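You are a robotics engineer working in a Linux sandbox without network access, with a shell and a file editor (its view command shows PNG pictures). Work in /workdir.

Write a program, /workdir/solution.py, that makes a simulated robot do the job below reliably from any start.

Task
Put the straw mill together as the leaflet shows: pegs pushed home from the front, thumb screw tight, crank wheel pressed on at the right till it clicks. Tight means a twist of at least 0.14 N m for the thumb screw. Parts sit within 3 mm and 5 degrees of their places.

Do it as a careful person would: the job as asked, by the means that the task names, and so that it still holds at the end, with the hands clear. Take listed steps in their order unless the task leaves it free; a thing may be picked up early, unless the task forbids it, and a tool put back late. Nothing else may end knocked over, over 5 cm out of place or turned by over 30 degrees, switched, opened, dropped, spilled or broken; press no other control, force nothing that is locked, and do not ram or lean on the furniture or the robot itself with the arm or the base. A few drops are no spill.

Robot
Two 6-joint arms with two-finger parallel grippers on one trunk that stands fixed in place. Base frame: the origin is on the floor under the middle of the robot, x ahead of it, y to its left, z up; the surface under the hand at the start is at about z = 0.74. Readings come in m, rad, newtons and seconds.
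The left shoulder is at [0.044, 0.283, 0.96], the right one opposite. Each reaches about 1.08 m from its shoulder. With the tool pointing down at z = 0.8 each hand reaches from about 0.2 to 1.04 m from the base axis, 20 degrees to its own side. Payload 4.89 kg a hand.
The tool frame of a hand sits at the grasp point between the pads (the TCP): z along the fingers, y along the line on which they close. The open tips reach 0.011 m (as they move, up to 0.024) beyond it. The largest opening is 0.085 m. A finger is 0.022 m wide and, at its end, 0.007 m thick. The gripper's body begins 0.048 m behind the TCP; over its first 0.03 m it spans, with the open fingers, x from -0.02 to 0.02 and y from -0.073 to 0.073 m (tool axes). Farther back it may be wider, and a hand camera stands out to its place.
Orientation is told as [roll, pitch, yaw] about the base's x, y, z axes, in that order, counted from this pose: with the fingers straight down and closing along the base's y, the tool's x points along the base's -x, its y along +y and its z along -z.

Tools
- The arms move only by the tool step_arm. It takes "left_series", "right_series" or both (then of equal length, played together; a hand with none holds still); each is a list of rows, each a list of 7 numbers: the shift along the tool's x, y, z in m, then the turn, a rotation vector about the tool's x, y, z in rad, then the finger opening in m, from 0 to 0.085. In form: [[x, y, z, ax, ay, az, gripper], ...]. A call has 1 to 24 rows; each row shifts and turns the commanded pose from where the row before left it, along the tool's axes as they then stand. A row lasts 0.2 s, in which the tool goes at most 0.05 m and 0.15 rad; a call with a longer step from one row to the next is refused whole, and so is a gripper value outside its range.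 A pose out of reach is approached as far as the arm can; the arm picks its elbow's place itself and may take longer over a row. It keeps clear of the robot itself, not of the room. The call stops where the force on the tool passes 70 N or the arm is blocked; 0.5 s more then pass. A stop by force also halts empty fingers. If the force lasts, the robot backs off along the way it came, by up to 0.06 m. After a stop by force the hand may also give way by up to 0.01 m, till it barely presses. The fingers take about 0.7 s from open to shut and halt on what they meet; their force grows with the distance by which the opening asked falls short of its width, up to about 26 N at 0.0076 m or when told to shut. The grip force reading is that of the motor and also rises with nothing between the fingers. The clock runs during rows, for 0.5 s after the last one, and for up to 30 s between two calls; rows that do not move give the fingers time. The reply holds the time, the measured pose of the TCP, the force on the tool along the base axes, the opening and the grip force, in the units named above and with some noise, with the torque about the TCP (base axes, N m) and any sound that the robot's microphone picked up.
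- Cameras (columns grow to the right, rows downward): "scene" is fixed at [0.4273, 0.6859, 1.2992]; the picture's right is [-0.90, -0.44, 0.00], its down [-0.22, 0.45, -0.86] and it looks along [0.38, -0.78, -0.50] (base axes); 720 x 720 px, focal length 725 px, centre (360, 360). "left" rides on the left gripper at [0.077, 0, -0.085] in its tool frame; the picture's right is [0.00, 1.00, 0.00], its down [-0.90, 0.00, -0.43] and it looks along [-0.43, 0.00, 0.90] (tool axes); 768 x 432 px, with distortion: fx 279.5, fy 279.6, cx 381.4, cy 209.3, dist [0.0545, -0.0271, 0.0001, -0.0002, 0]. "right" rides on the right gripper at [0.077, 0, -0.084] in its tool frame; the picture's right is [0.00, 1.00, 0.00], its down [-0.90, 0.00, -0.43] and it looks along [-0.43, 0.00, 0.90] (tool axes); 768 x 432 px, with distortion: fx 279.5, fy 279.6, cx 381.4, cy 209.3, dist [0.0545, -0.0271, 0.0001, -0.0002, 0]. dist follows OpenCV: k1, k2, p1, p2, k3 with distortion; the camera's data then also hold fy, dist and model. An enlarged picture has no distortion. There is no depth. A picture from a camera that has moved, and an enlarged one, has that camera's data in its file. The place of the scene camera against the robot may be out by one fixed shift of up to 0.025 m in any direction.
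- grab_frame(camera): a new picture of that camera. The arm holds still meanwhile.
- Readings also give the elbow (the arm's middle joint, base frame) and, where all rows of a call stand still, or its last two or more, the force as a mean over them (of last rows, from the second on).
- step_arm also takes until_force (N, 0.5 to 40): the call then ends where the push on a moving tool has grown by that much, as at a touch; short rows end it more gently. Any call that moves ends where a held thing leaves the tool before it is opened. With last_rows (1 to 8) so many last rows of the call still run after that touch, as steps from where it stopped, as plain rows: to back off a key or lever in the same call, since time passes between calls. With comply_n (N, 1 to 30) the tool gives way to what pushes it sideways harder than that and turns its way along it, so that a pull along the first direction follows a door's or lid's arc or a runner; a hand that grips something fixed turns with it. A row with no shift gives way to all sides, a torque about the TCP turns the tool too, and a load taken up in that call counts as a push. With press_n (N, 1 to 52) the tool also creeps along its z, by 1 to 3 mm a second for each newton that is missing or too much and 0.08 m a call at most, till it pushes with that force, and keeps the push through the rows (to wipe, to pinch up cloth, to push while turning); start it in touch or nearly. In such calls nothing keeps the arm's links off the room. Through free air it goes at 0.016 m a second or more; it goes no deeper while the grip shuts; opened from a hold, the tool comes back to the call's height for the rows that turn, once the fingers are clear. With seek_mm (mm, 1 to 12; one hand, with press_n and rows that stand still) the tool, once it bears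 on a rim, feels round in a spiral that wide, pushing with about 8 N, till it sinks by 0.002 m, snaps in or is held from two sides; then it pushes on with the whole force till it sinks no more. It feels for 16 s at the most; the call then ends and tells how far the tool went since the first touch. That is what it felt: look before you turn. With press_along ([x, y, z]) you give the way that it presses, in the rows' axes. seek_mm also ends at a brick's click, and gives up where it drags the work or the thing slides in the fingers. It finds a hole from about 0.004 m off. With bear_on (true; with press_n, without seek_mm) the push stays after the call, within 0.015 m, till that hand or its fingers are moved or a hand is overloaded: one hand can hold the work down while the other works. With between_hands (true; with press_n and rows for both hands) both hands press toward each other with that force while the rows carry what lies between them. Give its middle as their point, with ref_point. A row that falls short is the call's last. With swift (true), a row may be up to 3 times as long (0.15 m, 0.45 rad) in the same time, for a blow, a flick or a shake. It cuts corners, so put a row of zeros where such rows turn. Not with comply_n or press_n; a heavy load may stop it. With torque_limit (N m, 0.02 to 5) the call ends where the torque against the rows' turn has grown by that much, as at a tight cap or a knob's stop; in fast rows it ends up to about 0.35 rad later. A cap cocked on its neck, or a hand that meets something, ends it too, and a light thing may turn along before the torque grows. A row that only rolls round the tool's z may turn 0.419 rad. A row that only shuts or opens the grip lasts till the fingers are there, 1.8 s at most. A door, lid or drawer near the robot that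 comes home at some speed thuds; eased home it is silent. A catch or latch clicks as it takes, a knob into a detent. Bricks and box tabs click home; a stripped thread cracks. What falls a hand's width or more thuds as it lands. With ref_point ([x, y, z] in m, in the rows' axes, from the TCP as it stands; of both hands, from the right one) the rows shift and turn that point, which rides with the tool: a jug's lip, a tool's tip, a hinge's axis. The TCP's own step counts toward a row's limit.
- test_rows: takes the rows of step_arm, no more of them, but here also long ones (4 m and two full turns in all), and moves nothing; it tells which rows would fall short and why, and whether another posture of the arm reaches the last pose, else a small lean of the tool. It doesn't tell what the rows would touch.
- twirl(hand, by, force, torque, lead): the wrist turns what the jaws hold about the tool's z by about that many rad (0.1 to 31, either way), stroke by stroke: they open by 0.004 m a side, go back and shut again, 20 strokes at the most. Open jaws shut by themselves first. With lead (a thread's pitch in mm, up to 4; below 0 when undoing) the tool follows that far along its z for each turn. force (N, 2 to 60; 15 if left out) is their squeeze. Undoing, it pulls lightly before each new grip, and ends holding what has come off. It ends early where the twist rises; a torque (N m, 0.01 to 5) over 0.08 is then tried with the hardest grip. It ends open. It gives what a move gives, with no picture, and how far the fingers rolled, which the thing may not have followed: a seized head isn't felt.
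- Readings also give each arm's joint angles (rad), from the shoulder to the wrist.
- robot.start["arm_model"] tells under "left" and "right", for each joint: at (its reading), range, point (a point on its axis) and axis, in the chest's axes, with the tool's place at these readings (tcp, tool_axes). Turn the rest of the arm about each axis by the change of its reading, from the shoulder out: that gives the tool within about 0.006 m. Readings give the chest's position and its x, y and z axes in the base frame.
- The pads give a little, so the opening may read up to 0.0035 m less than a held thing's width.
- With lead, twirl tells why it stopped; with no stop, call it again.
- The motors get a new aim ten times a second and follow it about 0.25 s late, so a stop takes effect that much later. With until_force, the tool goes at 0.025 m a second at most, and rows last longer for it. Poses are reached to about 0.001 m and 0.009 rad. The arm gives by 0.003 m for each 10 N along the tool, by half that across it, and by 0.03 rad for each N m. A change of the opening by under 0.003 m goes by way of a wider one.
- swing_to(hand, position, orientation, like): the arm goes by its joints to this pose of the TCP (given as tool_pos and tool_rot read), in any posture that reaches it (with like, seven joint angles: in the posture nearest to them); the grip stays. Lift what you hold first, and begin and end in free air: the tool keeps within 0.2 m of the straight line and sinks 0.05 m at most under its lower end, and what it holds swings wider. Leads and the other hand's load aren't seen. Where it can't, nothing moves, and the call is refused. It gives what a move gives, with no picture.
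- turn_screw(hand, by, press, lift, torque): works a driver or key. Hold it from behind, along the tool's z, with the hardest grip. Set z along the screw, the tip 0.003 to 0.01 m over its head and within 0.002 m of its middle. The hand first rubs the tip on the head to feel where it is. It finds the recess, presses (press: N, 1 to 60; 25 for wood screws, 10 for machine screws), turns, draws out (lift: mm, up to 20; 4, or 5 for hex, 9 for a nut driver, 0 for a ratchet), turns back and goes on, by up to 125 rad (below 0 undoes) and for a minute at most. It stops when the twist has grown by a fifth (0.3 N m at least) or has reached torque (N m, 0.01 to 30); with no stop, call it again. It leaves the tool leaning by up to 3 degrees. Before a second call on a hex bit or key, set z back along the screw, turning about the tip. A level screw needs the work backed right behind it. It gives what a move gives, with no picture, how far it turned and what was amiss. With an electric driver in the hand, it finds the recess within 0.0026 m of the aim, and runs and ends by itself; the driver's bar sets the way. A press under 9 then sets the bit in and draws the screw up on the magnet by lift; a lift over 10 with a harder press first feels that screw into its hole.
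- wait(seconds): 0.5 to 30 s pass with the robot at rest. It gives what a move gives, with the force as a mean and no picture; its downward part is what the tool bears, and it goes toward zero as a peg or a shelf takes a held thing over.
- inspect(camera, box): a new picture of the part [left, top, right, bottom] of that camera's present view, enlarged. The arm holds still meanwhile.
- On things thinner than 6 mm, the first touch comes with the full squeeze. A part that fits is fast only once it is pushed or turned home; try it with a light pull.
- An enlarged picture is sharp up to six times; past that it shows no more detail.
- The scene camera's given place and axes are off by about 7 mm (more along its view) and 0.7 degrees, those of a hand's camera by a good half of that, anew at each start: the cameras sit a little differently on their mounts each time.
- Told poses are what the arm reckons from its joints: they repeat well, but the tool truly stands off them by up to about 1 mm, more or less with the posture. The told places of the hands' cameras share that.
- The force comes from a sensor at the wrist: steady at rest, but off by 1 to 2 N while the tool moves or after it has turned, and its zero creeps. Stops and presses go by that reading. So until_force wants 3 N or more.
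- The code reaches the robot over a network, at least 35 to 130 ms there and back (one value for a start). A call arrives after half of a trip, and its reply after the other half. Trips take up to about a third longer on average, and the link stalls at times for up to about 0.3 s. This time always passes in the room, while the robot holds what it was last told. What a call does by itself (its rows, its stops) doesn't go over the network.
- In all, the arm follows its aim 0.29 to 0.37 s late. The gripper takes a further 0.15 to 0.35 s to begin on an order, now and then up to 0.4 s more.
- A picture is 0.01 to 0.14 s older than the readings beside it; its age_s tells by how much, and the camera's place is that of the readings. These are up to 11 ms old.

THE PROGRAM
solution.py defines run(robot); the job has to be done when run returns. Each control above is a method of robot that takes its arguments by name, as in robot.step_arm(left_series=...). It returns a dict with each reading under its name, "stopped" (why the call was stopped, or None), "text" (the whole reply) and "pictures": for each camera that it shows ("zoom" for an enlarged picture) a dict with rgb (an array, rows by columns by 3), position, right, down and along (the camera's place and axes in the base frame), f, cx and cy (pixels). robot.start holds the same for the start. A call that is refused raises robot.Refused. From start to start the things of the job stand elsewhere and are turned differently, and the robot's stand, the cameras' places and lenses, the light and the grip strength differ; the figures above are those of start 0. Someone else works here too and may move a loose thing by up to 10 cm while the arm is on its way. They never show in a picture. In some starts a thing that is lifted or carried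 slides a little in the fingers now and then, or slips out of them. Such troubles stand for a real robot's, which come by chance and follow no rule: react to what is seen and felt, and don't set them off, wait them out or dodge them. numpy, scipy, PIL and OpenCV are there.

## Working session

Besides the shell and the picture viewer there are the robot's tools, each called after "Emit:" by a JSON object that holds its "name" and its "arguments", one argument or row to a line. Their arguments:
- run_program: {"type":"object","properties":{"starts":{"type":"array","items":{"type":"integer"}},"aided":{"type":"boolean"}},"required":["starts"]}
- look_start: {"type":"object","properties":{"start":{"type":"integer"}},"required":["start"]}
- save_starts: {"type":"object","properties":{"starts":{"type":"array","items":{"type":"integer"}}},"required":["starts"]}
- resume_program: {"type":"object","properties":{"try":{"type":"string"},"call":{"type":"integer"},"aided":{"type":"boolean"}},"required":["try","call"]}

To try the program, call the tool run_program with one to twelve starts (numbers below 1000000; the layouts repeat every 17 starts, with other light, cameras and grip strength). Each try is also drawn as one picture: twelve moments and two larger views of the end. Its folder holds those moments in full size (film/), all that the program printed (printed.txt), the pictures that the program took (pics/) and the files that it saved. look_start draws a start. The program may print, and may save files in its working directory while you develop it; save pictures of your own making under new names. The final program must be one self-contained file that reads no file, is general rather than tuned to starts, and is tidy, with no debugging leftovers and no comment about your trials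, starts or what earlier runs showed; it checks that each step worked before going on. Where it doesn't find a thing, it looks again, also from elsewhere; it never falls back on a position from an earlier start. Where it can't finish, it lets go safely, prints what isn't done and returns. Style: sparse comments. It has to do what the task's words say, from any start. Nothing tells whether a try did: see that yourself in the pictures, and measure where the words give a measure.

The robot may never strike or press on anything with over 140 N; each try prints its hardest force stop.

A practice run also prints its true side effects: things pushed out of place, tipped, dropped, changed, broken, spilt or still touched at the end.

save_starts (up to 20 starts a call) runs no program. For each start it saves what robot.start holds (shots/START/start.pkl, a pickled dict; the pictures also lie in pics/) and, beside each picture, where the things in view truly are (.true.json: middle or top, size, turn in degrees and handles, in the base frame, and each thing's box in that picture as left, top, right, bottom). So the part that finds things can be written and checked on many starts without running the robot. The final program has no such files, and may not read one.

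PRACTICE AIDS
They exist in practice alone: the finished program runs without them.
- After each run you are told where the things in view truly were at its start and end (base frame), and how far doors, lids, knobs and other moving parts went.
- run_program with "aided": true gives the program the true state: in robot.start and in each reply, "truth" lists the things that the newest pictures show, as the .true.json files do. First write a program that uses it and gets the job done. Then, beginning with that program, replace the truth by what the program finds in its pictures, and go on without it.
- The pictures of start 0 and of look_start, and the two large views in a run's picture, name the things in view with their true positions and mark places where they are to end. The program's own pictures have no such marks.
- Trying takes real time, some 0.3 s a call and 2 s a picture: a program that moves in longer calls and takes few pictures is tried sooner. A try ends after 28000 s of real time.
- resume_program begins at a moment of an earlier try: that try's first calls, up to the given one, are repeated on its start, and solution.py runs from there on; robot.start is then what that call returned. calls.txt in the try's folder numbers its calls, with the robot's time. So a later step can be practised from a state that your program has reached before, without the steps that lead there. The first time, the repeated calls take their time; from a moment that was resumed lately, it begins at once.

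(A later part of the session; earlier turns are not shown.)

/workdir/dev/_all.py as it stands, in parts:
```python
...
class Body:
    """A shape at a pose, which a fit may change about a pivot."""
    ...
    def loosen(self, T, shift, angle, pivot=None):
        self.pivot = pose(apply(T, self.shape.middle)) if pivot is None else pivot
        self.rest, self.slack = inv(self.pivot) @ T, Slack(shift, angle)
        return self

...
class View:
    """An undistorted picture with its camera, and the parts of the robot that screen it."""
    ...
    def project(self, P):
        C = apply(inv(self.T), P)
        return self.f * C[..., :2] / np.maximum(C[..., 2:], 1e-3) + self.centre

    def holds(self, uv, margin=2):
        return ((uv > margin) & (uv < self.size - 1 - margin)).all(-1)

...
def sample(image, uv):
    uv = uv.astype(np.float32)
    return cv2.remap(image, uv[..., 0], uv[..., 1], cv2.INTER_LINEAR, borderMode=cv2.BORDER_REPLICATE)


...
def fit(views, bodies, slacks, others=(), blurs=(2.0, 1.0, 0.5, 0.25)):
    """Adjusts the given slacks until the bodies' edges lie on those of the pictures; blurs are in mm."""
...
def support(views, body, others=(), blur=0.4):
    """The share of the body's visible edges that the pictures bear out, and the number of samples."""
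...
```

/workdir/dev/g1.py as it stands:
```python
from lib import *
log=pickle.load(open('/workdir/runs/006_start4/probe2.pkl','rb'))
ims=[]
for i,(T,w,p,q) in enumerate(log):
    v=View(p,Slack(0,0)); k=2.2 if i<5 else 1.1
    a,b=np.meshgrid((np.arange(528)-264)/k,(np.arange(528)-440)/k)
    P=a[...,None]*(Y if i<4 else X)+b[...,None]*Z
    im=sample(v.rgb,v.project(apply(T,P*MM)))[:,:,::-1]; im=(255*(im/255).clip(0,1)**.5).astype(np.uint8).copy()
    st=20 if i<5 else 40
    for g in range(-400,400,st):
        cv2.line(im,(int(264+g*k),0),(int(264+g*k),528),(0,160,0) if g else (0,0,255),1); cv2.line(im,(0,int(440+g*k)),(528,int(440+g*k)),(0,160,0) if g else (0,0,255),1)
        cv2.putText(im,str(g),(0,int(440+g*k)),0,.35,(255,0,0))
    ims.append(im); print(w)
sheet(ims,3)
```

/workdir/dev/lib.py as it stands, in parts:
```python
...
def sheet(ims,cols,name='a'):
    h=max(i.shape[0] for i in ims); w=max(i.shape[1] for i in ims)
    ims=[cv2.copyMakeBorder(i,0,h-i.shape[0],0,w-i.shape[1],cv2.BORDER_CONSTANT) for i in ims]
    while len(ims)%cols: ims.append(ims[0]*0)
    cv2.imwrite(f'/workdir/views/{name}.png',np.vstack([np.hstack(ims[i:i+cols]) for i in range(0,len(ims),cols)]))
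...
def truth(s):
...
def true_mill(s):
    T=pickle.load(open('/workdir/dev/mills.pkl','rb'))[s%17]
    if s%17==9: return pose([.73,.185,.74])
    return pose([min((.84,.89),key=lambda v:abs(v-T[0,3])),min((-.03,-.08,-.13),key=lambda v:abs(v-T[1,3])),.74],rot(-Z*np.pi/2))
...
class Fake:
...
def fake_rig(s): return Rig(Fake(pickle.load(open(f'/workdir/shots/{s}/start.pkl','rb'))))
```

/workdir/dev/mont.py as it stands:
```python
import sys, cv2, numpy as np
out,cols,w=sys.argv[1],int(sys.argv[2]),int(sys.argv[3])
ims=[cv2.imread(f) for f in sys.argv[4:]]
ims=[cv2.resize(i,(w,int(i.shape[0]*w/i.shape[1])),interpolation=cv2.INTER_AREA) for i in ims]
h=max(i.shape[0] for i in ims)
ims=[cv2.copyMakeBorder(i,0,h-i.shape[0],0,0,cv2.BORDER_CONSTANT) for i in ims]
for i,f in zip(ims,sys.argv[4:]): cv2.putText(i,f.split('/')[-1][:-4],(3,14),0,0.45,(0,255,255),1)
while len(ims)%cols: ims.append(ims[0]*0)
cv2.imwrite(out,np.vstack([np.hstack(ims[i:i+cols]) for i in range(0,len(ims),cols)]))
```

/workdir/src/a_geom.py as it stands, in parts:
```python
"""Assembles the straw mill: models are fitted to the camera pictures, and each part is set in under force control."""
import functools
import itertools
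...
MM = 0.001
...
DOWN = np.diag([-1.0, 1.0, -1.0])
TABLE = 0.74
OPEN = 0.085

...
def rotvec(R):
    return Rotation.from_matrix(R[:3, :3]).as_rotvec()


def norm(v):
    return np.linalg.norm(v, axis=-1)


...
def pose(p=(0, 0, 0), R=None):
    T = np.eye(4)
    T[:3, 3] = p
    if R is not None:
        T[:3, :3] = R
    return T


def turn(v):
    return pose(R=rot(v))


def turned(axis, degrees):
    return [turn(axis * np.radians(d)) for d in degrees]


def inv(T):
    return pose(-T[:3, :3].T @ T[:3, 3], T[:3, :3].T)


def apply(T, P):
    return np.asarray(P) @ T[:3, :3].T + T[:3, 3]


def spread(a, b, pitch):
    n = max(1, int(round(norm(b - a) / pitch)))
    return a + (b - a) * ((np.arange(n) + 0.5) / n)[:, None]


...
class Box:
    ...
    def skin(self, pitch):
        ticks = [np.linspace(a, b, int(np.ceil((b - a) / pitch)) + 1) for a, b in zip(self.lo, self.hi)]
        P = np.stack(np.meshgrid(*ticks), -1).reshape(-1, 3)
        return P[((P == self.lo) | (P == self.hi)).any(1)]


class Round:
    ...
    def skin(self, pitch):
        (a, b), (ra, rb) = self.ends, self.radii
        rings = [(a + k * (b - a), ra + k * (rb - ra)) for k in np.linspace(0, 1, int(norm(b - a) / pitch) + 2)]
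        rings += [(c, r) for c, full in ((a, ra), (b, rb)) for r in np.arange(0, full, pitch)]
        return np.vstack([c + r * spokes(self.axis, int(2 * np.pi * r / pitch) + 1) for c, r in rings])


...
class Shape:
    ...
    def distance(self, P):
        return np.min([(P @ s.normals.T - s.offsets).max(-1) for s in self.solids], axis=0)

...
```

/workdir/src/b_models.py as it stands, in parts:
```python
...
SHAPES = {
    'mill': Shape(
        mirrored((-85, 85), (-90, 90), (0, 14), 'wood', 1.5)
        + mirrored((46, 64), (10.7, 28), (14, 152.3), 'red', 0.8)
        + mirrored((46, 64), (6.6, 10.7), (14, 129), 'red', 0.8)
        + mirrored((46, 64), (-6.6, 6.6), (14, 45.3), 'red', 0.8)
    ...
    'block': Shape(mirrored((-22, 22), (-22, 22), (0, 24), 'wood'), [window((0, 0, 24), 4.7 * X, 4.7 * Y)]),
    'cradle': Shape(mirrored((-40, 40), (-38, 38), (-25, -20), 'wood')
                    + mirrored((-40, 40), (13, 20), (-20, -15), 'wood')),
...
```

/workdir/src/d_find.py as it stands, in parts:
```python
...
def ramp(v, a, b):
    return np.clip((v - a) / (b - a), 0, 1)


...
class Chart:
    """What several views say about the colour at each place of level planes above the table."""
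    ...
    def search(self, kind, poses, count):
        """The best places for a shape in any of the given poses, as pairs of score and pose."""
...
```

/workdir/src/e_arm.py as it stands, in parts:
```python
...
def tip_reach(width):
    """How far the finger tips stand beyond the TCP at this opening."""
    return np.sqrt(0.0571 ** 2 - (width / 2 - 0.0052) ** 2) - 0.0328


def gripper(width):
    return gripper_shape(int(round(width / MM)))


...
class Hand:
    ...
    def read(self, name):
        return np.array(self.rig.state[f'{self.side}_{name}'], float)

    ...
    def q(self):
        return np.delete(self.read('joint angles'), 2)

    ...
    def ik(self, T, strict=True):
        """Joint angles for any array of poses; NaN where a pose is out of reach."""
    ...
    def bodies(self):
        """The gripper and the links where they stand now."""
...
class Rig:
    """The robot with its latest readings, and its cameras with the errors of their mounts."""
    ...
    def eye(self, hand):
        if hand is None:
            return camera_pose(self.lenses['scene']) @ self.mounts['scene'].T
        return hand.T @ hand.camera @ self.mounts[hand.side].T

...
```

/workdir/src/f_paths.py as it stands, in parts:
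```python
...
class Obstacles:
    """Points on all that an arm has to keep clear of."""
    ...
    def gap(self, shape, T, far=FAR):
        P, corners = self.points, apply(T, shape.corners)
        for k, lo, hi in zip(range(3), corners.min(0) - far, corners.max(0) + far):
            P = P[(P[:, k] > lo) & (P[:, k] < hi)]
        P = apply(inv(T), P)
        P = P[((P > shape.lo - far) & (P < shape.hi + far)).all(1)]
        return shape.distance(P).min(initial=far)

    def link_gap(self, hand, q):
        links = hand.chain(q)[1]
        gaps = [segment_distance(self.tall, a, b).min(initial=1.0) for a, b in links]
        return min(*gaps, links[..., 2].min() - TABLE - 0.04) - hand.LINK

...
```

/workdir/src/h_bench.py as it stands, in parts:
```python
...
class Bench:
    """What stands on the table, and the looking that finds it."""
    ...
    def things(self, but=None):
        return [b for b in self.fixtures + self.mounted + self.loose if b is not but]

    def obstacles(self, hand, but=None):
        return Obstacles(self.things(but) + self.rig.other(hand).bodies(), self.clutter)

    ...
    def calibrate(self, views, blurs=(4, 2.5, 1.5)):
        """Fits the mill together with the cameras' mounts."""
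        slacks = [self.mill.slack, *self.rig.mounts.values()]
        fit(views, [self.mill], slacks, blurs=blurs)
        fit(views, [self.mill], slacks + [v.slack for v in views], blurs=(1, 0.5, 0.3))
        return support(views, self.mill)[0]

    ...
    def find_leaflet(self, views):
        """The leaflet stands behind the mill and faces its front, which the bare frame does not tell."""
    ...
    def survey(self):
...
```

```bash
cd /workdir; cat runs/008_start*/log.txt; python dev/mont.py views/a.png 5 384 $(ls runs/008_start3/pics/*zoom.png | sed '11,12d'); head -c 1500 runs/008_start3/replies.txt; du -sh runs/008_start3
```

```text
[27] scene (0.93 1143) [ 13.7  12.5  -7.1   4.2  13.6 -12.1]
[27] leaflet [1.57, 1.5, 1.19, 0.82, 1.07, 0.82] [ 1. -0.]
[44] calib 0.96 8 [ 890.5 -130.7  740. ] [-6.5  1.4 -3.7  5.9 -3.7  2.1] [-1.2 -1.7 -9.9  9.   5.2 -2.6]
[44] cpu 11.48
[27] scene (0.95 1248) [12.6  8.4 -9.5  9.5  0.4 10.1]
[27] leaflet [1.53, 1.36, 1.06, 1.45, 0.81, 1.04] [0.8 0.4]
[44] calib 0.96 8 [730.6 190.3 739.5] [-2.6 -1.5 -8.8 -3.1 -4.  -6.5] [ 3.1  1.  -9.9 -5.7  5.1  3.6]
[44] cpu 10.84
[1] step_arm {'left_series': 11}
clock: 3.0
left_tool_pos: [0.4994, 0.4197, 1.08]
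left_tool_rot: [-0.002, -0.001, -0.002]
left_ft_force: [0.5, 0.2, -0.8]
left_moment: [-0.03, 0.08, -0.01]
left_width: 0.0852
left_gripper_force: 0.1
left_joint angles: [-0.311, -0.164, 0.0, 1.881, 1.717, 1.569, -0.311]
left_elbow: [-0.0042, 0.392, 1.3788]
right_tool_pos: [0.5507, -0.4022, 1.0939]
right_tool_rot: [0.0, 0.002, 0.0]
right_ft_force: [-0.1, 0.3, -0.9]
right_moment: [-0.03, 0.0, 0.0]
right_width: 0.0852
right_gripper_force: 0.0
right_joint angles: [-0.241, -0.038, 0.0, 1.733, 1.695, 1.571, -0.241]
right_elbow: [0.046, -0.409, 1.3849]
left joints allow a turn about the tool's z of: [2.618, -3.316]
chest position: [0.0, -0.0002, 0.96]
chest axes: [[1.0, 0.0, 0.0], [0.0, 1.0, 0.0], [0.0, 0.0, 1.0]]

[2] step_arm {'right_series': 11}
clock: 5.9
left_tool_pos: [0.4994, 0.4197, 1.0799]
left_tool_rot: [0.0, 0.0, -0.002]
left_ft_force: [0.3, -0.1, 0.2]
left_moment: [0.01, 0.05, -0.01]
left_width: 0.0852
left_gripper_force: 0.1
left_joint angles: [-0.309, -0.164, 0.0, 1.881, 1.719, 1.571, -0.309]
left_elbow: [-0.0042, 0.392, 1.3788]
right_tool_pos: [0.7643, -0.1339, 1.0803]
right_tool_rot: [-0.002, -0.002, 0.387]
right_ft_force: [-1.4, -0.1, -1.5]
right_moment: [0.0, -0.22, 0.03]
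right_width: 0.0852
right_gripper_force: 0.1
right_joint angles: [0.208, 0.648, 0.0, 0.864, 1.513, 1.571, -0.178]
right_elbow: [0.3101, -0.36, 1.2989]
right joints allow a turn about the tool's z of: [3.142, -2.793]
c39M	runs/008_start3
```

View /workdir/views/a.png

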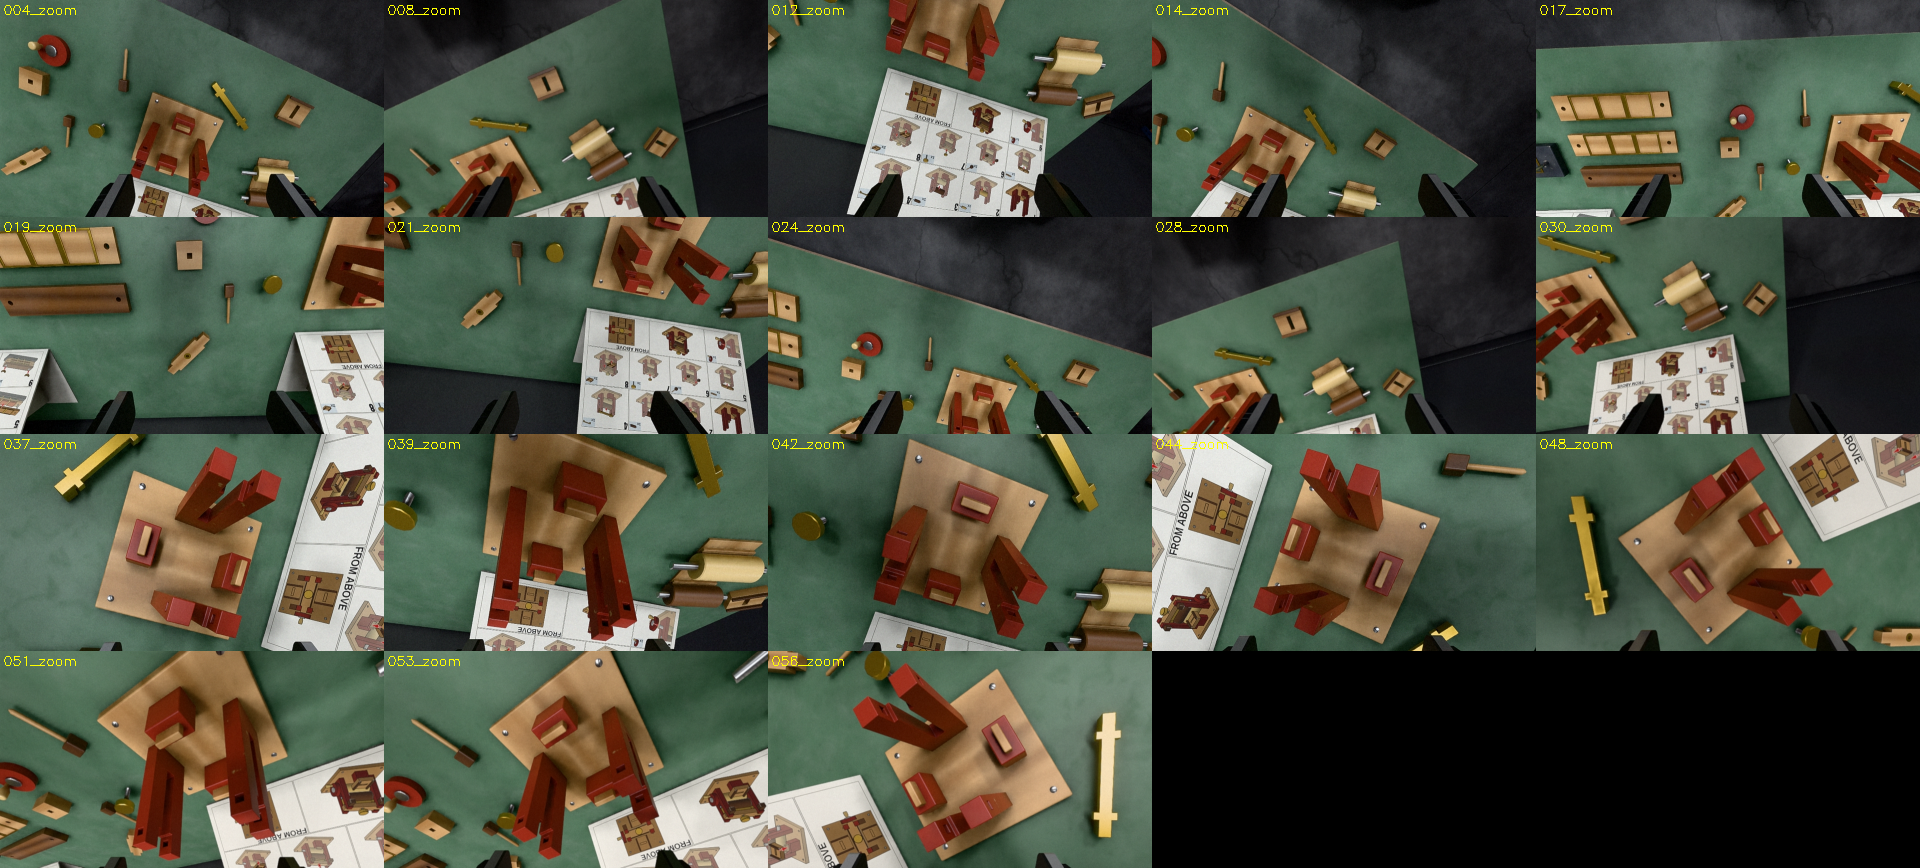

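```bash
cd /workdir && cat >> src/b_models.py <<'E'


def resting(kind, *turns):
    """The part on the table in each of the given attitudes."""
    return [pose(-apply(T, SHAPES[kind].corners)[:, 2].min() * Z) @ T for T in turns]


# How each thing can lie, the usual way first, and the headings that look different.
STANCES = {
    'pale roller': ([pose(23 * MM * Z)], range(0, 360, 12)),
    'dark roller': ([pose(23 * MM * Z)], range(0, 180, 12)),
    'saddle': (resting('saddle', *turned(X, (0, 90, -90, 180))), range(0, 180, 6)),
    'bridge': (resting('bridge', *turned(X, (0, 90, -90))), range(0, 180, 10)),
    'peg': (resting('peg', np.eye(4)), range(0, 360, 10)),
    'screw': (resting('screw', *turned(X, (0, 70))), range(0, 360, 15)),
    'guide': (resting('guide', *turned(X, (0, 180, 90, -90)), *turned(Y, (90, -90))), range(0, 180, 12)),
    'wheel': (resting('wheel', *turned(Y, (0, -148))), range(0, 360, 20)),
    'block': (resting('block', np.eye(4)), range(0, 90, 15)),
}
E
cat >> src/h_bench.py <<'E'

    def chart(self, views):
        corners = apply(self.mill.T, list(itertools.product((-0.56, 0.56), (-0.34, 0.34), (0,))))
        return Chart(views, corners.min(0), corners.max(0), 2.5 * MM, self.things())

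    def candidates(self, chart, kind, stances):
        poses = [h @ s for s in stances for h in turned(Z, STANCES[kind][1])]
        for score, T in chart.search(kind, poses, 7):
            body = Body(kind, T).loosen(T, (5 * MM, 5 * MM, 2 * MM), (0.01, 0.01, 0.15))
            views = [v for v in chart.views if v.holds(v.project(body.middle), 20)]
            views = sorted(views, key=lambda v: norm(v.T[:3, 3] - body.middle) / v.f)[:5]
            fit(views, [body], [body.slack], self.things(), (3, 1.5, 0.6))
            yield score, support(views, body, self.things())[0], body
E
cd dev; cat >> lib.py <<'E'
def note(*a): print(*a)
def load_survey(folder,n=20):
    start,log=pickle.load(open(f'/workdir/runs/{folder}/survey.pkl','rb'))
    s=int(folder.split('start')[1]); rig=Rig(Fake(start)); views=[]; scene=[]
    for side,p,st in log[:n]:
        rig.state=st
        (scene if side=='scene' else views).append(View(p,rig.mounts[side],[b for h in rig.hands for b in h.bodies()]))
    b=Bench(rig); M=true_mill(s); b.mill=Body('mill',M).loosen(M,(.02,.02,.001),(0,0,.2)); b.fixtures=[b.mill]; b.calibrate(views); b.find_leaflet(views[:10])
    return s,b,views,scene
E
sed -i 's/\[.73,.185,.74\]/[.73,.19,.74]/' lib.py
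cat > s3.py <<'E'
from lib import *
ims=[]
for f in sys.argv[1:]:
    s,b,views,scene=load_survey(f); t=time.time()
    ch=b.chart(views[:10]); tr=truth(s)
    for k in STANCES:
        r=list(b.candidates(ch,k,STANCES[k][0][:1]))
        print('  ',k,' '.join(f"{a:.2f}/{su:.2f}"+''.join(f"*({norm(q.middle-c.middle)*1000:.1f},{np.degrees(rotvec(inv(q.T)@c.T)[2]):.0f})" for q in tr if q.kind==k and norm(q.middle-c.middle)<.02) for a,su,c in r),round(time.time()-t,1))
    P=[q for q in tr if q.kind=='pale roller'][0]; D=[q for q in tr if q.kind=='dark roller'][0]; print(inv(P.T)@D.T*1000)
    for v in sorted(views[:10],key=lambda v:norm((v.T[:3,3]-P.middle)[:2]))[:2]:
        a,c=np.meshgrid((np.arange(400)-200)/2.5,(350-np.arange(500))/2.5)
        im=sample(v.rgb,v.project(apply(P.T,np.dstack([a,c,0*a-19])*MM)))[:,:,::-1].astype(np.uint8).copy()
        im[::50,::3]=255; im[::3,::50]=255; ims.append(im)
sheet(ims,4)
E
python s3.py 008_start3 008_start9
```

```text
leaflet [1.68, 1.24, 1.54, 1.1, 1.12, 0.82] [ 1.04 -0.  ]
   pale roller 0.57/0.75*(1.3,-6) 0.38/0.24*(15.7,-171) 0.36/0.24 0.31/0.29 0.31/0.18 0.28/0.48 0.27/0.33 5.0
   dark roller 0.61/0.39 0.57/0.85*(1.8,-176) 0.56/0.42 0.50/0.22 0.44/0.25 0.44/0.41 0.43/0.23 6.4
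   saddle 0.92/0.95*(1.3,1) 0.68/0.52 0.68/0.51 0.51/0.39 0.50/0.37 0.37/0.35 0.36/0.33 8.9
   bridge 0.88/0.96*(1.7,0) 0.69/0.56*(15.5,0) 0.62/0.41*(17.6,6) 0.58/0.32 0.58/0.32 0.56/0.31 0.55/0.35 10.1
   peg 0.87/0.99*(0.9,-0) 0.86/0.98*(1.3,-0) 0.56/0.56 0.56/0.55 0.56/0.54 0.56/0.49 0.54/0.60 12.3
   screw 0.92/0.86*(1.4,-95) 0.55/0.37 0.52/0.36 0.47/0.27 0.35/0.37 0.33/0.33 0.32/0.36 13.7
   guide 0.91/0.96*(0.4,180) 0.79/0.95*(0.4,0) 0.74/0.40 0.73/0.50 0.72/0.47 0.65/0.52 0.64/0.46 15.4
   wheel 0.87/0.97*(1.6,-1) 0.32/0.41 0.28/0.25*(19.0,-109) 0.24/0.28 0.23/0.23 0.22/0.32 0.22/0.14 16.8
   block 0.93/0.98 0.65/0.52 0.65/0.29 0.64/0.45 0.63/0.51 0.63/0.34 0.63/0.63 17.4
[[ 984.81  173.65    0.      7.9 ]
 [-173.65  984.81    0.     80.4 ]
 [   0.      0.   1000.      0.  ]
 [   0.      0.      0.   1000.  ]]
leaflet [1.31, 1.23, 0.87, 0.92, 1.28, 0.79] [0.86 0.4 ]
   pale roller 0.64/0.89*(1.2,-5) 0.45/0.55*(1.3,175) 0.41/0.44 0.31/0.35 0.30/0.38 0.29/0.31 0.29/0.33 4.1
   dark roller 0.63/0.93*(1.4,3) 0.61/0.33 0.58/0.35 0.53/0.42 0.49/0.21 0.42/0.20 0.42/0.43 5.0
   saddle 0.64/0.92*(0.7,180) 0.47/0.49 0.43/0.56 0.39/0.28 0.37/0.30 0.36/0.42 0.36/0.37 6.6
   bridge 0.89/0.97*(1.3,180) 0.65/0.38 0.65/0.42 0.62/0.45 0.61/0.36 0.59/0.44 0.59/0.37 7.7
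   peg 0.80/0.97*(1.0,0) 0.79/0.99*(1.1,0) 0.62/0.56 0.59/0.46 0.58/0.44 0.53/0.54 0.53/0.55 10.6
   screw 0.77/0.93*(1.3,89) 0.53/0.36 0.48/0.30 0.41/0.33 0.39/0.28 0.37/0.38 0.36/0.39 12.5
   guide 0.89/0.98*(0.5,-180) 0.87/0.95*(0.3,1) 0.78/0.66 0.75/0.64 0.73/0.48 0.68/0.66 0.67/0.59 14.2
   wheel 0.88/0.98*(1.4,-1) 0.32/0.53 0.25/0.27*(19.8,123) 0.24/0.54 0.24/0.38 0.24/0.23*(19.1,154) 0.24/0.34 16.7
   block 0.93/1.00 0.68/0.50 0.68/0.46 0.67/0.51 0.65/0.44 0.64/0.43 0.63/0.32 17.6
[[ 987.69  156.43    0.      7.04]
 [-156.43  987.69    0.     80.37]
 [   0.      0.   1000.      0.  ]
 [   0.      0.      0.   1000.  ]]
```

View /workdir/views/a.png

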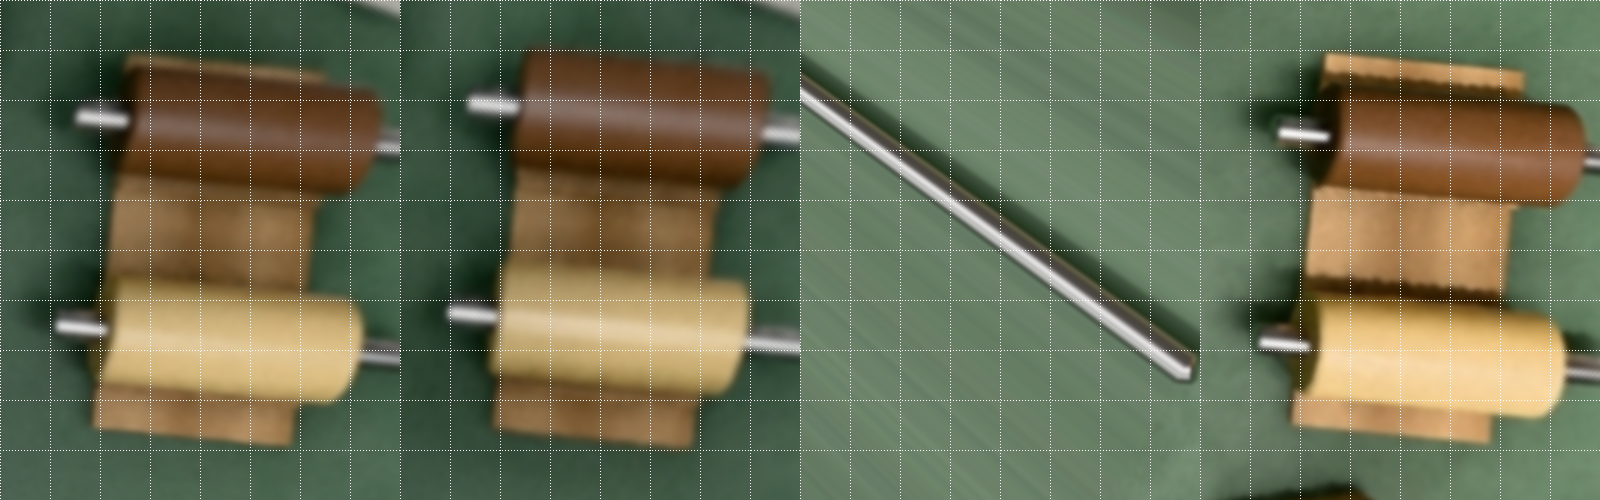

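```bash
cd /workdir && sed -i "s/mirrored((-40, 40), (-38, 38), (-25, -20)/mirrored((-40, 40), (-40, 40), (-25, -20)/" src/b_models.py && cat >> src/b_models.py <<'E'


class Step:
    """A step of the leaflet: where a part sits, in which attitudes, and how it goes in."""

    def __init__(self, name, kind, seat, attitudes, way, depth, standoff=(0, 0, 25)):
        self.name, self.kind, self.way, self.depth = name, kind, way, depth * MM
        self.goals = [pose(np.array(seat) * MM) @ A for A in attitudes]
        self.entry = -way * (self.depth + 5 * MM)
        self.standoff = self.entry + np.array(standoff) * MM


EITHER_WAY = turned(Z, (0, 180))
ROLLED = turned(X, np.arange(-60, 61, 7.5))
STEPS = [
    Step('pale roller', 'pale roller', (0, 0, 51.3), ROLLED, -Z, 121),
    Step('dark roller', 'dark roller', (0, 0, 91.3), [a @ b for a in EITHER_WAY for b in ROLLED], -Z, 81),
    Step('saddle', 'saddle', (0, 0, 97.3), EITHER_WAY, -Z, 55),
    Step('bridge', 'bridge', (0, 0, 129), EITHER_WAY, -Z, 23.3),
    Step('left peg', 'peg', (-55, -28, 138), turned(Y, range(0, 360, 90)), Y, 60, (0, -20, 15)),
    Step('right peg', 'peg', (55, -28, 138), turned(Y, range(0, 360, 90)), Y, 60, (0, -20, 15)),
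    Step('thumb screw', 'screw', (0, 0, 145), turned(Z, range(0, 360, 30)), -Z, 2),
    Step('back guide', 'guide', (0, 56.1, 53.5), EITHER_WAY, -Z, 13.5, (0, 8, 30)),
    Step('front guide', 'guide', (0, -56.1, 53.5), EITHER_WAY, -Z, 13.5, (0, -25, 15)),
    Step('crank wheel', 'wheel', (69, 0, 51.3), [A @ turn(Y * np.pi / 2) for A in turned(X, range(0, 360, 15))], -X, 14,
         (15, 0, 15)),
]
E
cat > src/g_plan.py <<'E'


# ---------------------------------------------------------------- choosing grips

ALL_ROUND = range(-180, 180, 10)
ROLLER_GRIPS = [(turned(X, np.arange(-30, 31, 7.5)), 40, 0, range(-21, 22, 7), range(-40, 41, 10), (6, 9))]
# The attitudes in which the fingers close along y, the width, the height of the spot gripped,
# its shifts along x, the tool's leans about y, and how far the tips go past the spot.
GRIPS = {
    'pale roller': ROLLER_GRIPS,
    'dark roller': ROLLER_GRIPS,
    'saddle': [([np.eye(4)], 11, 20.5, range(-20, 21, 5), ALL_ROUND, (0, 3, 6, 10))],
    'bridge': [([np.eye(4)], 32, 9, range(-30, 31, 6), ALL_ROUND, (-3, -1, 1, 3, 5, 6.5))],
    'peg': [(turned(Z, [90]), 18, 0, (-20, -17, -14, -11), range(-90, 91, 10), (-1, 1, 3, 5, 6.5))],
    'screw': [(turned(Z, range(0, 180, 30)), 31, 38, (0,), range(-50, 51, 5), (3, 6))],
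    'guide': [(turned(Z, [90]), 54, 11, range(-18, 19, 6), range(-180, 180, 5), (0, 3, 6, 8.5)),
              ([np.eye(4)], 60, 8, (-12, 0, 12), ALL_ROUND, (-2, 1, 5))],
    'wheel': [(turned(Z, range(0, 180, 15)), 56, 10, (-3, 0, 3), range(-180, 180, 10), (-2, 0, 2, 4, 7))],
}


class Grips:
    """The ways to hold a part: the tool's poses in the part's frame, the widths, and how poor each hold is."""

    def __init__(self, kind):
        shape, rows = SHAPES[kind], []
        for attitudes, width, height, shifts, leans, depths in GRIPS[kind]:
            tip = tip_reach(width * MM)
            for A in attitudes:
                face = shape.skin[np.abs(shape.skin @ A[:3, 1] - width * MM / 2) < 0.4 * MM]
                leaning = [L @ F @ pose(R=DOWN) for L in turned(Y, leans) for F in EITHER_WAY]
                for shift, L, depth in itertools.product(shifts, leaning, depths):
                    T = A @ pose((shift * MM, 0, height * MM)) @ L @ pose(Z * (depth * MM - tip))
                    x, _, z = apply(inv(T), face).T
                    cover = np.sum((np.abs(x) < 0.0105) & (z < tip) & (z > tip - 0.025))
                    rows.append((T, width * MM, cover, (shift - np.mean(shifts)) / 25))
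        T, width, cover, lever = map(np.array, zip(*rows))
        keep = cover > 0.2 * cover.max()
        self.T, self.width = T[keep], width[keep]
        self.cost = (3 * (1 - cover / cover.max()) ** 2 + lever ** 2)[keep]


grips_of = functools.lru_cache(None)(Grips)


class Place:
    """A pose of a part, with the moves that a hand holding it there has to be free to make."""

    def __init__(self, T, moves, backs=(), cost=0.0, seat=False):
        self.T, self.moves, self.backs, self.cost, self.seat = T, moves, backs, cost, seat

    def ways(self, tool):
        return np.array([tool] + [M @ tool for M in self.moves] + [tool @ pose(-b * Z) for b in self.backs])

    def strain(self, hand, grips, widths):
        """For each grip, how awkward it is for the arm; infinite where out of reach or too near the table."""
        tool, cost = self.T @ grips, np.full(len(grips), np.inf)
        lean = np.arccos(np.clip(-tool[:, 2, 2], -1, 1))
        usable = lean < np.radians(75 if self.seat else 61)
        for width in np.unique(widths):
            k = usable & (widths == width)
            corners = gripper(width).corners
            heights = tool[k, 2, :3] @ corners.T + tool[k, 2, 3:] - TABLE
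            usable[k] = (heights > np.where(corners[:, 2] > 0, 1.8 * MM, 0.01)).all(1)
        q = hand.ik(self.ways(tool[usable]))
        stretch, roll, fold = q[..., 2].min(0), np.abs(q[..., 5]).max(0), np.abs(q[..., 4] - np.pi / 2).max(0)
        awkward = 3 * ramp(stretch, 0.6, 0.25) ** 2 + ramp(roll, 2.6, 2.9) + 2 * ramp(fold, 0.7, 1.1) + lean[usable] ** 2
        cost[usable] = np.where((stretch > 0.25) & (roll < 2.9) & (np.ptp(q[..., 5], axis=0) < 3), awkward, np.inf)
        return cost + self.cost

    def room(self, hand, grip, width, obstacles):
        """How cramped the hand is here (infinite if it would touch), and the opening to use."""
        ways = self.ways(self.T @ grip)
        best = np.inf, width
        for margin, cost in ((8 * MM, 0.0),) if self.seat else ((14 * MM, 0.0), (7 * MM, 0.7)):
            gaps = (obstacles.gap(gripper(width + margin), T, 7 * MM) for T in ways)
            gaps = list(itertools.takewhile(lambda gap: gap > 1.5 * MM, gaps))
            if len(gaps) == len(ways):
                best = min(best, (cost + 3 * ramp(min(gaps), 7 * MM, 1.5 * MM) ** 2, width + margin))
            if best[0] < 0.7:
                break
        if best[0] < np.inf and min(obstacles.link_gap(hand, q) for q in hand.ik(ways)) < 0.012:
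            return np.inf, width
        return best


def on_table(T, cost=0.0):
    return Place(T, [pose(0.02 * Z), pose(0.045 * Z)], (0.025, HOVER), cost)


def seats(step, mill):
    R = mill[:3, :3]
    moves = [pose(R @ d) for d in (*spread(0 * Z, step.entry, 0.02), step.entry, step.standoff)]
    if step.kind == 'screw':
        moves += [mill @ A @ inv(mill) for A in turned(Z, (-30, -60, -90))]
    knob_up = [0.5 * (1 + G[2, 0]) if step.kind == 'wheel' else 0.0 for G in step.goals]
    return [Place(mill @ G, moves, cost=cost, seat=True) for G, cost in zip(step.goals, knob_up)]


Leg = collections.namedtuple('Leg', 'hand grip width opening target cost')


def plan(part, targets, obstacles, legs, doubt=lambda hand, tools: 0):
    """The first leg of the best way to a seat in at most so many legs, or None. Room is checked only as needed."""
    grips, hands = grips_of(part.kind), list(obstacles)
    places = [on_table(part.T)] + targets
    count, is_seat = len(grips.T), np.array([p.seat for p in places])
    cost = np.array([np.concatenate([p.strain(h, grips.T, grips.width) for h in hands]) for p in places], np.float32)
    cost[0] += np.concatenate([doubt(h, part.T @ grips.T) + np.zeros(count) for h in hands])
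    columns = np.flatnonzero(np.isfinite(cost[0]) & np.isfinite(cost[is_seat]).any(0) if legs == 1
                             else np.isfinite(cost).sum(0) > 1)
    cost, hold = cost[:, columns], np.tile(grips.cost, len(hands))[columns].astype(np.float32)
    openings, fitting = {}, set()

    def changed(place, column):
        hand, k = hands[columns[column] // count], columns[column] % count
        if column not in fitting:
            fitting.add(column)
            if gripper(grips.width[k] + 4 * MM).distance(apply(inv(grips.T[k]), part.shape.skin)).min() < 1.5 * MM:
                hold[column] = np.inf
                return True
        if (place, column) in openings:
            return False
        more, openings[place, column] = places[place].room(hand, grips.T[k], grips.width[k], obstacles[hand])
        cost[place, column] += more
        return more > 0

    for _ in range(4000 if len(columns) else 0):
        reached, sources, ends = np.where(np.arange(len(places)), np.inf, 0).astype(np.float32), [], []
        for _ in range(legs):
            lifted = reached[:, None] + cost
            placed = lifted.min(0) + hold + cost
            sources.append((lifted, placed))
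            ends.append(np.where(is_seat, placed.min(1), np.inf))
            reached = np.where(is_seat, np.inf, placed.min(1))
        last, place = np.unravel_index(np.argmin(ends), (legs, len(places)))
        total, way = ends[last][place], []
        if total == np.inf:
            break
        for lifted, placed in sources[last::-1]:
            column = placed[place].argmin()
            way.append((place, column))
            place = lifted[:, column].argmin()
            way.append((place, column))
        if not any(changed(*stop) for stop in way):
            k = columns[column] % count
            return Leg(hands[columns[column] // count], grips.T[k], grips.width[k], openings[0, column],
                       places[way[-2][0]], total)
    return None
E
sed -i 's/^import functools/import collections\nimport functools/; s/^OPEN = 0.085/OPEN = 0.085\nHOVER = 0.06/' src/a_geom.py
cd dev; cat > p1.py <<'E'
from lib import *
for s in map(int,sys.argv[1:]):
    rig=fake_rig(s); M=true_mill(s); mill=Body('mill',M); loose=truth(s); fx=[mill]+[Body('cradle',b.T) for b in loose if 'roller' in b.kind]
    out=[]
    for st in STEPS:
        t=time.time()
        part=[b for b in loose if b.kind==st.kind][0]; loose.remove(part)
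        ob=Obstacles(fx+loose,np.zeros((0,3)))
        leg=plan(part,seats(st,M),{h:ob for h in rig.hands},1)
        if leg:
            a,b=part.T@leg.grip,leg.target.T@leg.grip
            out.append(f"{st.name[:5]} {leg.hand.side[0]}{leg.cost:.1f} {np.degrees(np.arccos(-a[2,2]*.99999)):.0f}/{np.degrees(np.arccos(-b[2,2]*.99999)):.0f} {time.time()-t:.0f}s")
        else: out.append(f"{st.name[:5]} ---- {time.time()-t:.0f}s")
        fx.append(Body(st.kind,M@(pose(-.022*Z) if st.kind=='screw' else np.eye(4))@st.goals[0]))
    print(s,'|'.join(out),flush=True)
E
(OMP_NUM_THREADS=1 python p1.py 0 1 2 3 4 5 6 7 8 > o1.txt 2>&1 &  OMP_NUM_THREADS=1 python p1.py 9 10 11 12 13 14 15 16 > o2.txt 2>&1; wait); cat o1.txt o2.txt
```

```text
0 pale  l1.1 10/12 25s|dark  l1.1 15/15 4s|saddl l2.3 20/20 2s|bridg r1.2 20/20 0s|left  r0.6 0/0 0s|right r0.6 0/0 0s|thumb r0.0 5/5 0s|back  ---- 14s|front l0.6 15/15 1s|crank r3.1 50/40 1s
1 pale  r0.8 12/10 25s|dark  l0.2 0/23 0s|saddl l3.4 20/20 1s|bridg r0.9 20/20 0s|left  r0.6 0/0 0s|right r0.6 0/0 0s|thumb r0.0 5/5 0s|back  ---- 4s|front ---- 3s|crank r2.9 50/40 0s
2 pale  ---- 38s|dark  l0.2 0/23 0s|saddl r1.0 0/0 2s|bridg r0.1 0/0 0s|left  r1.3 0/0 0s|right r0.6 0/0 0s|thumb r0.0 5/5 0s|back  ---- 9s|front l0.6 15/15 1s|crank r2.7 50/40 0s
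3 pale  ---- 43s|dark  l0.6 12/31 1s|saddl r1.9 10/10 4s|bridg r3.4 40/40 0s|left  r1.6 0/0 0s|right r0.6 0/0 0s|thumb r0.1 10/10 0s|back  ---- 5s|front l0.7 15/15 0s|crank r3.1 50/40 1s
4 pale  ---- 41s|dark  l3.3 25/25 13s|saddl r2.5 20/20 2s|bridg r0.9 20/20 0s|left  r0.7 0/0 0s|right r0.9 0/0 0s|thumb r0.1 15/15 0s|back  ---- 2s|front l0.6 15/15 0s|crank r3.0 50/40 0s
5 pale  r0.8 12/10 24s|dark  l0.4 8/30 1s|saddl r1.0 0/0 1s|bridg r0.1 0/0 0s|left  r0.6 0/0 0s|right r0.6 0/0 0s|thumb r0.0 5/5 0s|back  ---- 2s|front l0.6 15/15 1s|crank r3.0 50/40 1s
6 pale  ---- 40s|dark  l0.5 12/31 1s|saddl r1.9 10/10 4s|bridg r6.2 50/50 0s|left  r1.5 0/0 0s|right r0.6 0/0 0s|thumb r0.1 10/10 0s|back  ---- 0s|front r0.6 15/15 1s|crank r2.7 50/40 0s
7 pale  ---- 45s|dark  l0.2 0/23 1s|saddl r1.0 0/0 1s|bridg r0.1 0/0 0s|left  r0.6 0/0 0s|right r0.6 0/0 0s|thumb r0.0 5/5 0s|back  ---- 3s|front l1.4 35/35 0s|crank r2.7 50/40 0s
8 pale  ---- 40s|dark  l0.2 0/23 0s|saddl r3.7 30/30 4s|bridg ---- 0s|left  r1.3 10/10 0s|right r0.6 0/0 0s|thumb r0.3 20/20 0s|back  ---- 4s|front l0.6 15/15 0s|crank r3.2 50/40 0s
9 pale  l0.8 10/10 45s|dark  l0.1 0/0 1s|saddl l1.0 0/0 2s|bridg l0.1 0/0 0s|left  l2.8 10/10 6s|right l0.6 0/0 0s|thumb l0.1 15/15 0s|back  l0.4 10/10 1s|front r0.6 15/15 4s|crank ---- 1s
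10 pale  ---- 43s|dark  l0.1 0/15 0s|saddl r1.6 10/10 5s|bridg r0.6 10/10 0s|left  r0.6 0/0 0s|right r0.6 0/0 0s|thumb r0.0 5/5 0s|back  ---- 3s|front r0.6 15/15 2s|crank r2.7 50/40 0s
11 pale  ---- 39s|dark  l0.2 0/23 1s|saddl ---- 3s|bridg r1.4 30/30 0s|left  r2.9 20/20 2s|right r0.6 0/0 0s|thumb r0.3 20/20 0s|back  ---- 7s|front l0.6 15/15 1s|crank r2.8 50/42 1s
12 pale  ---- 48s|dark  l0.1 0/15 1s|saddl r1.6 10/10 5s|bridg r1.0 10/10 0s|left  r0.6 0/0 0s|right r0.6 0/0 0s|thumb r0.0 5/5 0s|back  ---- 11s|front l2.1 40/40 0s|crank r2.8 50/40 0s
13 pale  ---- 43s|dark  l2.6 23/23 19s|saddl r1.6 10/10 2s|bridg r0.1 0/0 0s|left  r0.6 0/0 0s|right r1.5 0/0 1s|thumb r0.0 5/5 0s|back  ---- 9s|front l0.6 15/15 0s|crank r2.9 50/40 0s
14 pale  ---- 43s|dark  l0.1 0/15 1s|saddl r1.6 10/10 5s|bridg r0.5 0/0 0s|left  r1.1 0/0 0s|right r0.6 0/0 0s|thumb r0.0 5/5 0s|back  ---- 15s|front l0.6 15/15 1s|crank r3.2 50/42 0s
15 pale  ---- 38s|dark  l2.7 25/30 15s|saddl r2.5 20/20 3s|bridg r0.9 20/20 0s|left  r0.7 0/0 0s|right r0.6 0/0 0s|thumb r0.1 15/15 0s|back  ---- 2s|front r0.6 15/15 1s|crank r2.7 50/40 0s
16 pale  ---- 39s|dark  l0.2 0/23 1s|saddl r3.7 30/30 3s|bridg ---- 0s|left  r1.1 10/10 0s|right r0.6 0/0 0s|thumb r0.3 20/20 0s|back  ---- 2s|front l0.6 15/15 0s|crank r3.0 50/40 0s
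```

```bash
cd /workdir && python - <<'E'
p='/workdir/src/a_geom.py'; s=open(p).read()
s=s.replace("return np.min([(P @ s.normals.T - s.offsets).max(-1) for s in self.solids], axis=0)","return np.min([(s.normals @ P.T - s.offsets[:, None]).max(0) for s in self.solids], axis=0)")
open(p,'w').write(s)
E
cd dev; python g1.py; cat > p2.py <<'E'
from lib import *
P=SHAPES['mill'].skin; g=gripper(.048)
for roll in (0,7.5,15,22):
 for lean in (-20,-10,0,10,20):
  o=[]
  for sh in (-21,-14,-7,0,7,14,21):
    T=pose((0,0,.0513))@turn(X*np.radians(roll))@pose((sh*MM,0,0))@turn(Y*np.radians(lean))@pose(R=DOWN)@pose(Z*(.006-tip_reach(.04)))
    Q=apply(inv(T),P); d=[(s.normals@Q.T-s.offsets[:,None]).max(0).min() for s in g.solids]
    o.append(f'{min(d)*1000:5.1f}#{np.argmin(d):2d}')
  print(roll,lean,*o)
E
python p2.py
```

```text
0.0851
0.0553
0.0304
0.0043
0.0547
0.0547
0 -20 -17.1#15 -17.1#15 -15.4#15  -9.8#15  -4.2#15  -0.5#20  -0.2#20
0 -10 -12.4#15  -5.5#15   1.4#15   4.6# 2   4.6# 2   2.2#17  -3.7#17
0 0   4.6# 2   4.6# 2  -0.7#16  -0.7#16  -1.7#17  -1.7#17  -1.7#17
0 10  -5.6#16  -7.3#16  -7.3#16  -7.3#16  -7.3#16  -5.5#15 -12.4#15
0 20  -7.3#16  -7.3#16  -6.2#16  -9.8#15 -15.4#15 -17.1#15 -17.1#15
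7.5 -20 -17.4#15 -17.5#15 -15.7#15 -10.2#15  -4.8#15  -2.4#20  -2.5#20
7.5 -10 -12.8#15  -6.0#15   0.9#15   4.0# 2   4.0# 2   2.0#17  -4.0#17
7.5 0   4.0# 2   4.0# 2  -1.0#16  -3.4#16  -4.4#17  -4.4#17  -4.4#17
7.5 10  -6.0#16 -11.2#16 -11.3#16 -11.3#16  -8.5#16  -6.0#15 -12.8#15
7.5 20 -11.7#16 -11.6#16  -6.6#16 -10.2#15 -15.7#15 -17.5#15 -17.4#15
15 -20 -17.3#15 -17.1#15 -15.7#15 -10.2#15  -4.8#15  -4.1#20  -3.8#20
15 -10 -12.8#15  -6.2#15   0.7#15   2.4# 4   2.3# 4   2.0#17  -4.0#17
15 0   2.6# 2   2.6# 2  -1.0#16  -4.5#16  -5.5#17  -5.5#17  -5.5#17
15 10  -6.2#16 -11.1#16 -11.9#16 -11.7#16  -8.6#16  -6.2#15 -12.8#15
15 20 -11.9#16 -11.9#16  -6.5#16 -10.2#15 -15.7#15 -17.1#15 -17.3#15
22 -20 -17.1#15 -17.4#15 -15.7#15 -10.2#15  -4.6#15  -2.9# 6  -3.0#20
22 -10 -12.8#15  -6.1#15  -1.6# 4  -1.6# 4  -1.6# 4  -1.6# 4  -4.0#17
22 0  -0.8# 4  -0.8# 4  -1.0#16  -3.8#16  -4.8#17  -4.8#17  -4.8#17
22 10  -6.1#16  -7.7#16  -7.8#16  -7.9#16  -7.2#16  -6.1#15 -12.8#15
22 20 -11.1#16 -11.4#16  -6.4#16 -10.2#15 -15.7#15 -17.4#15 -17.1#15
```

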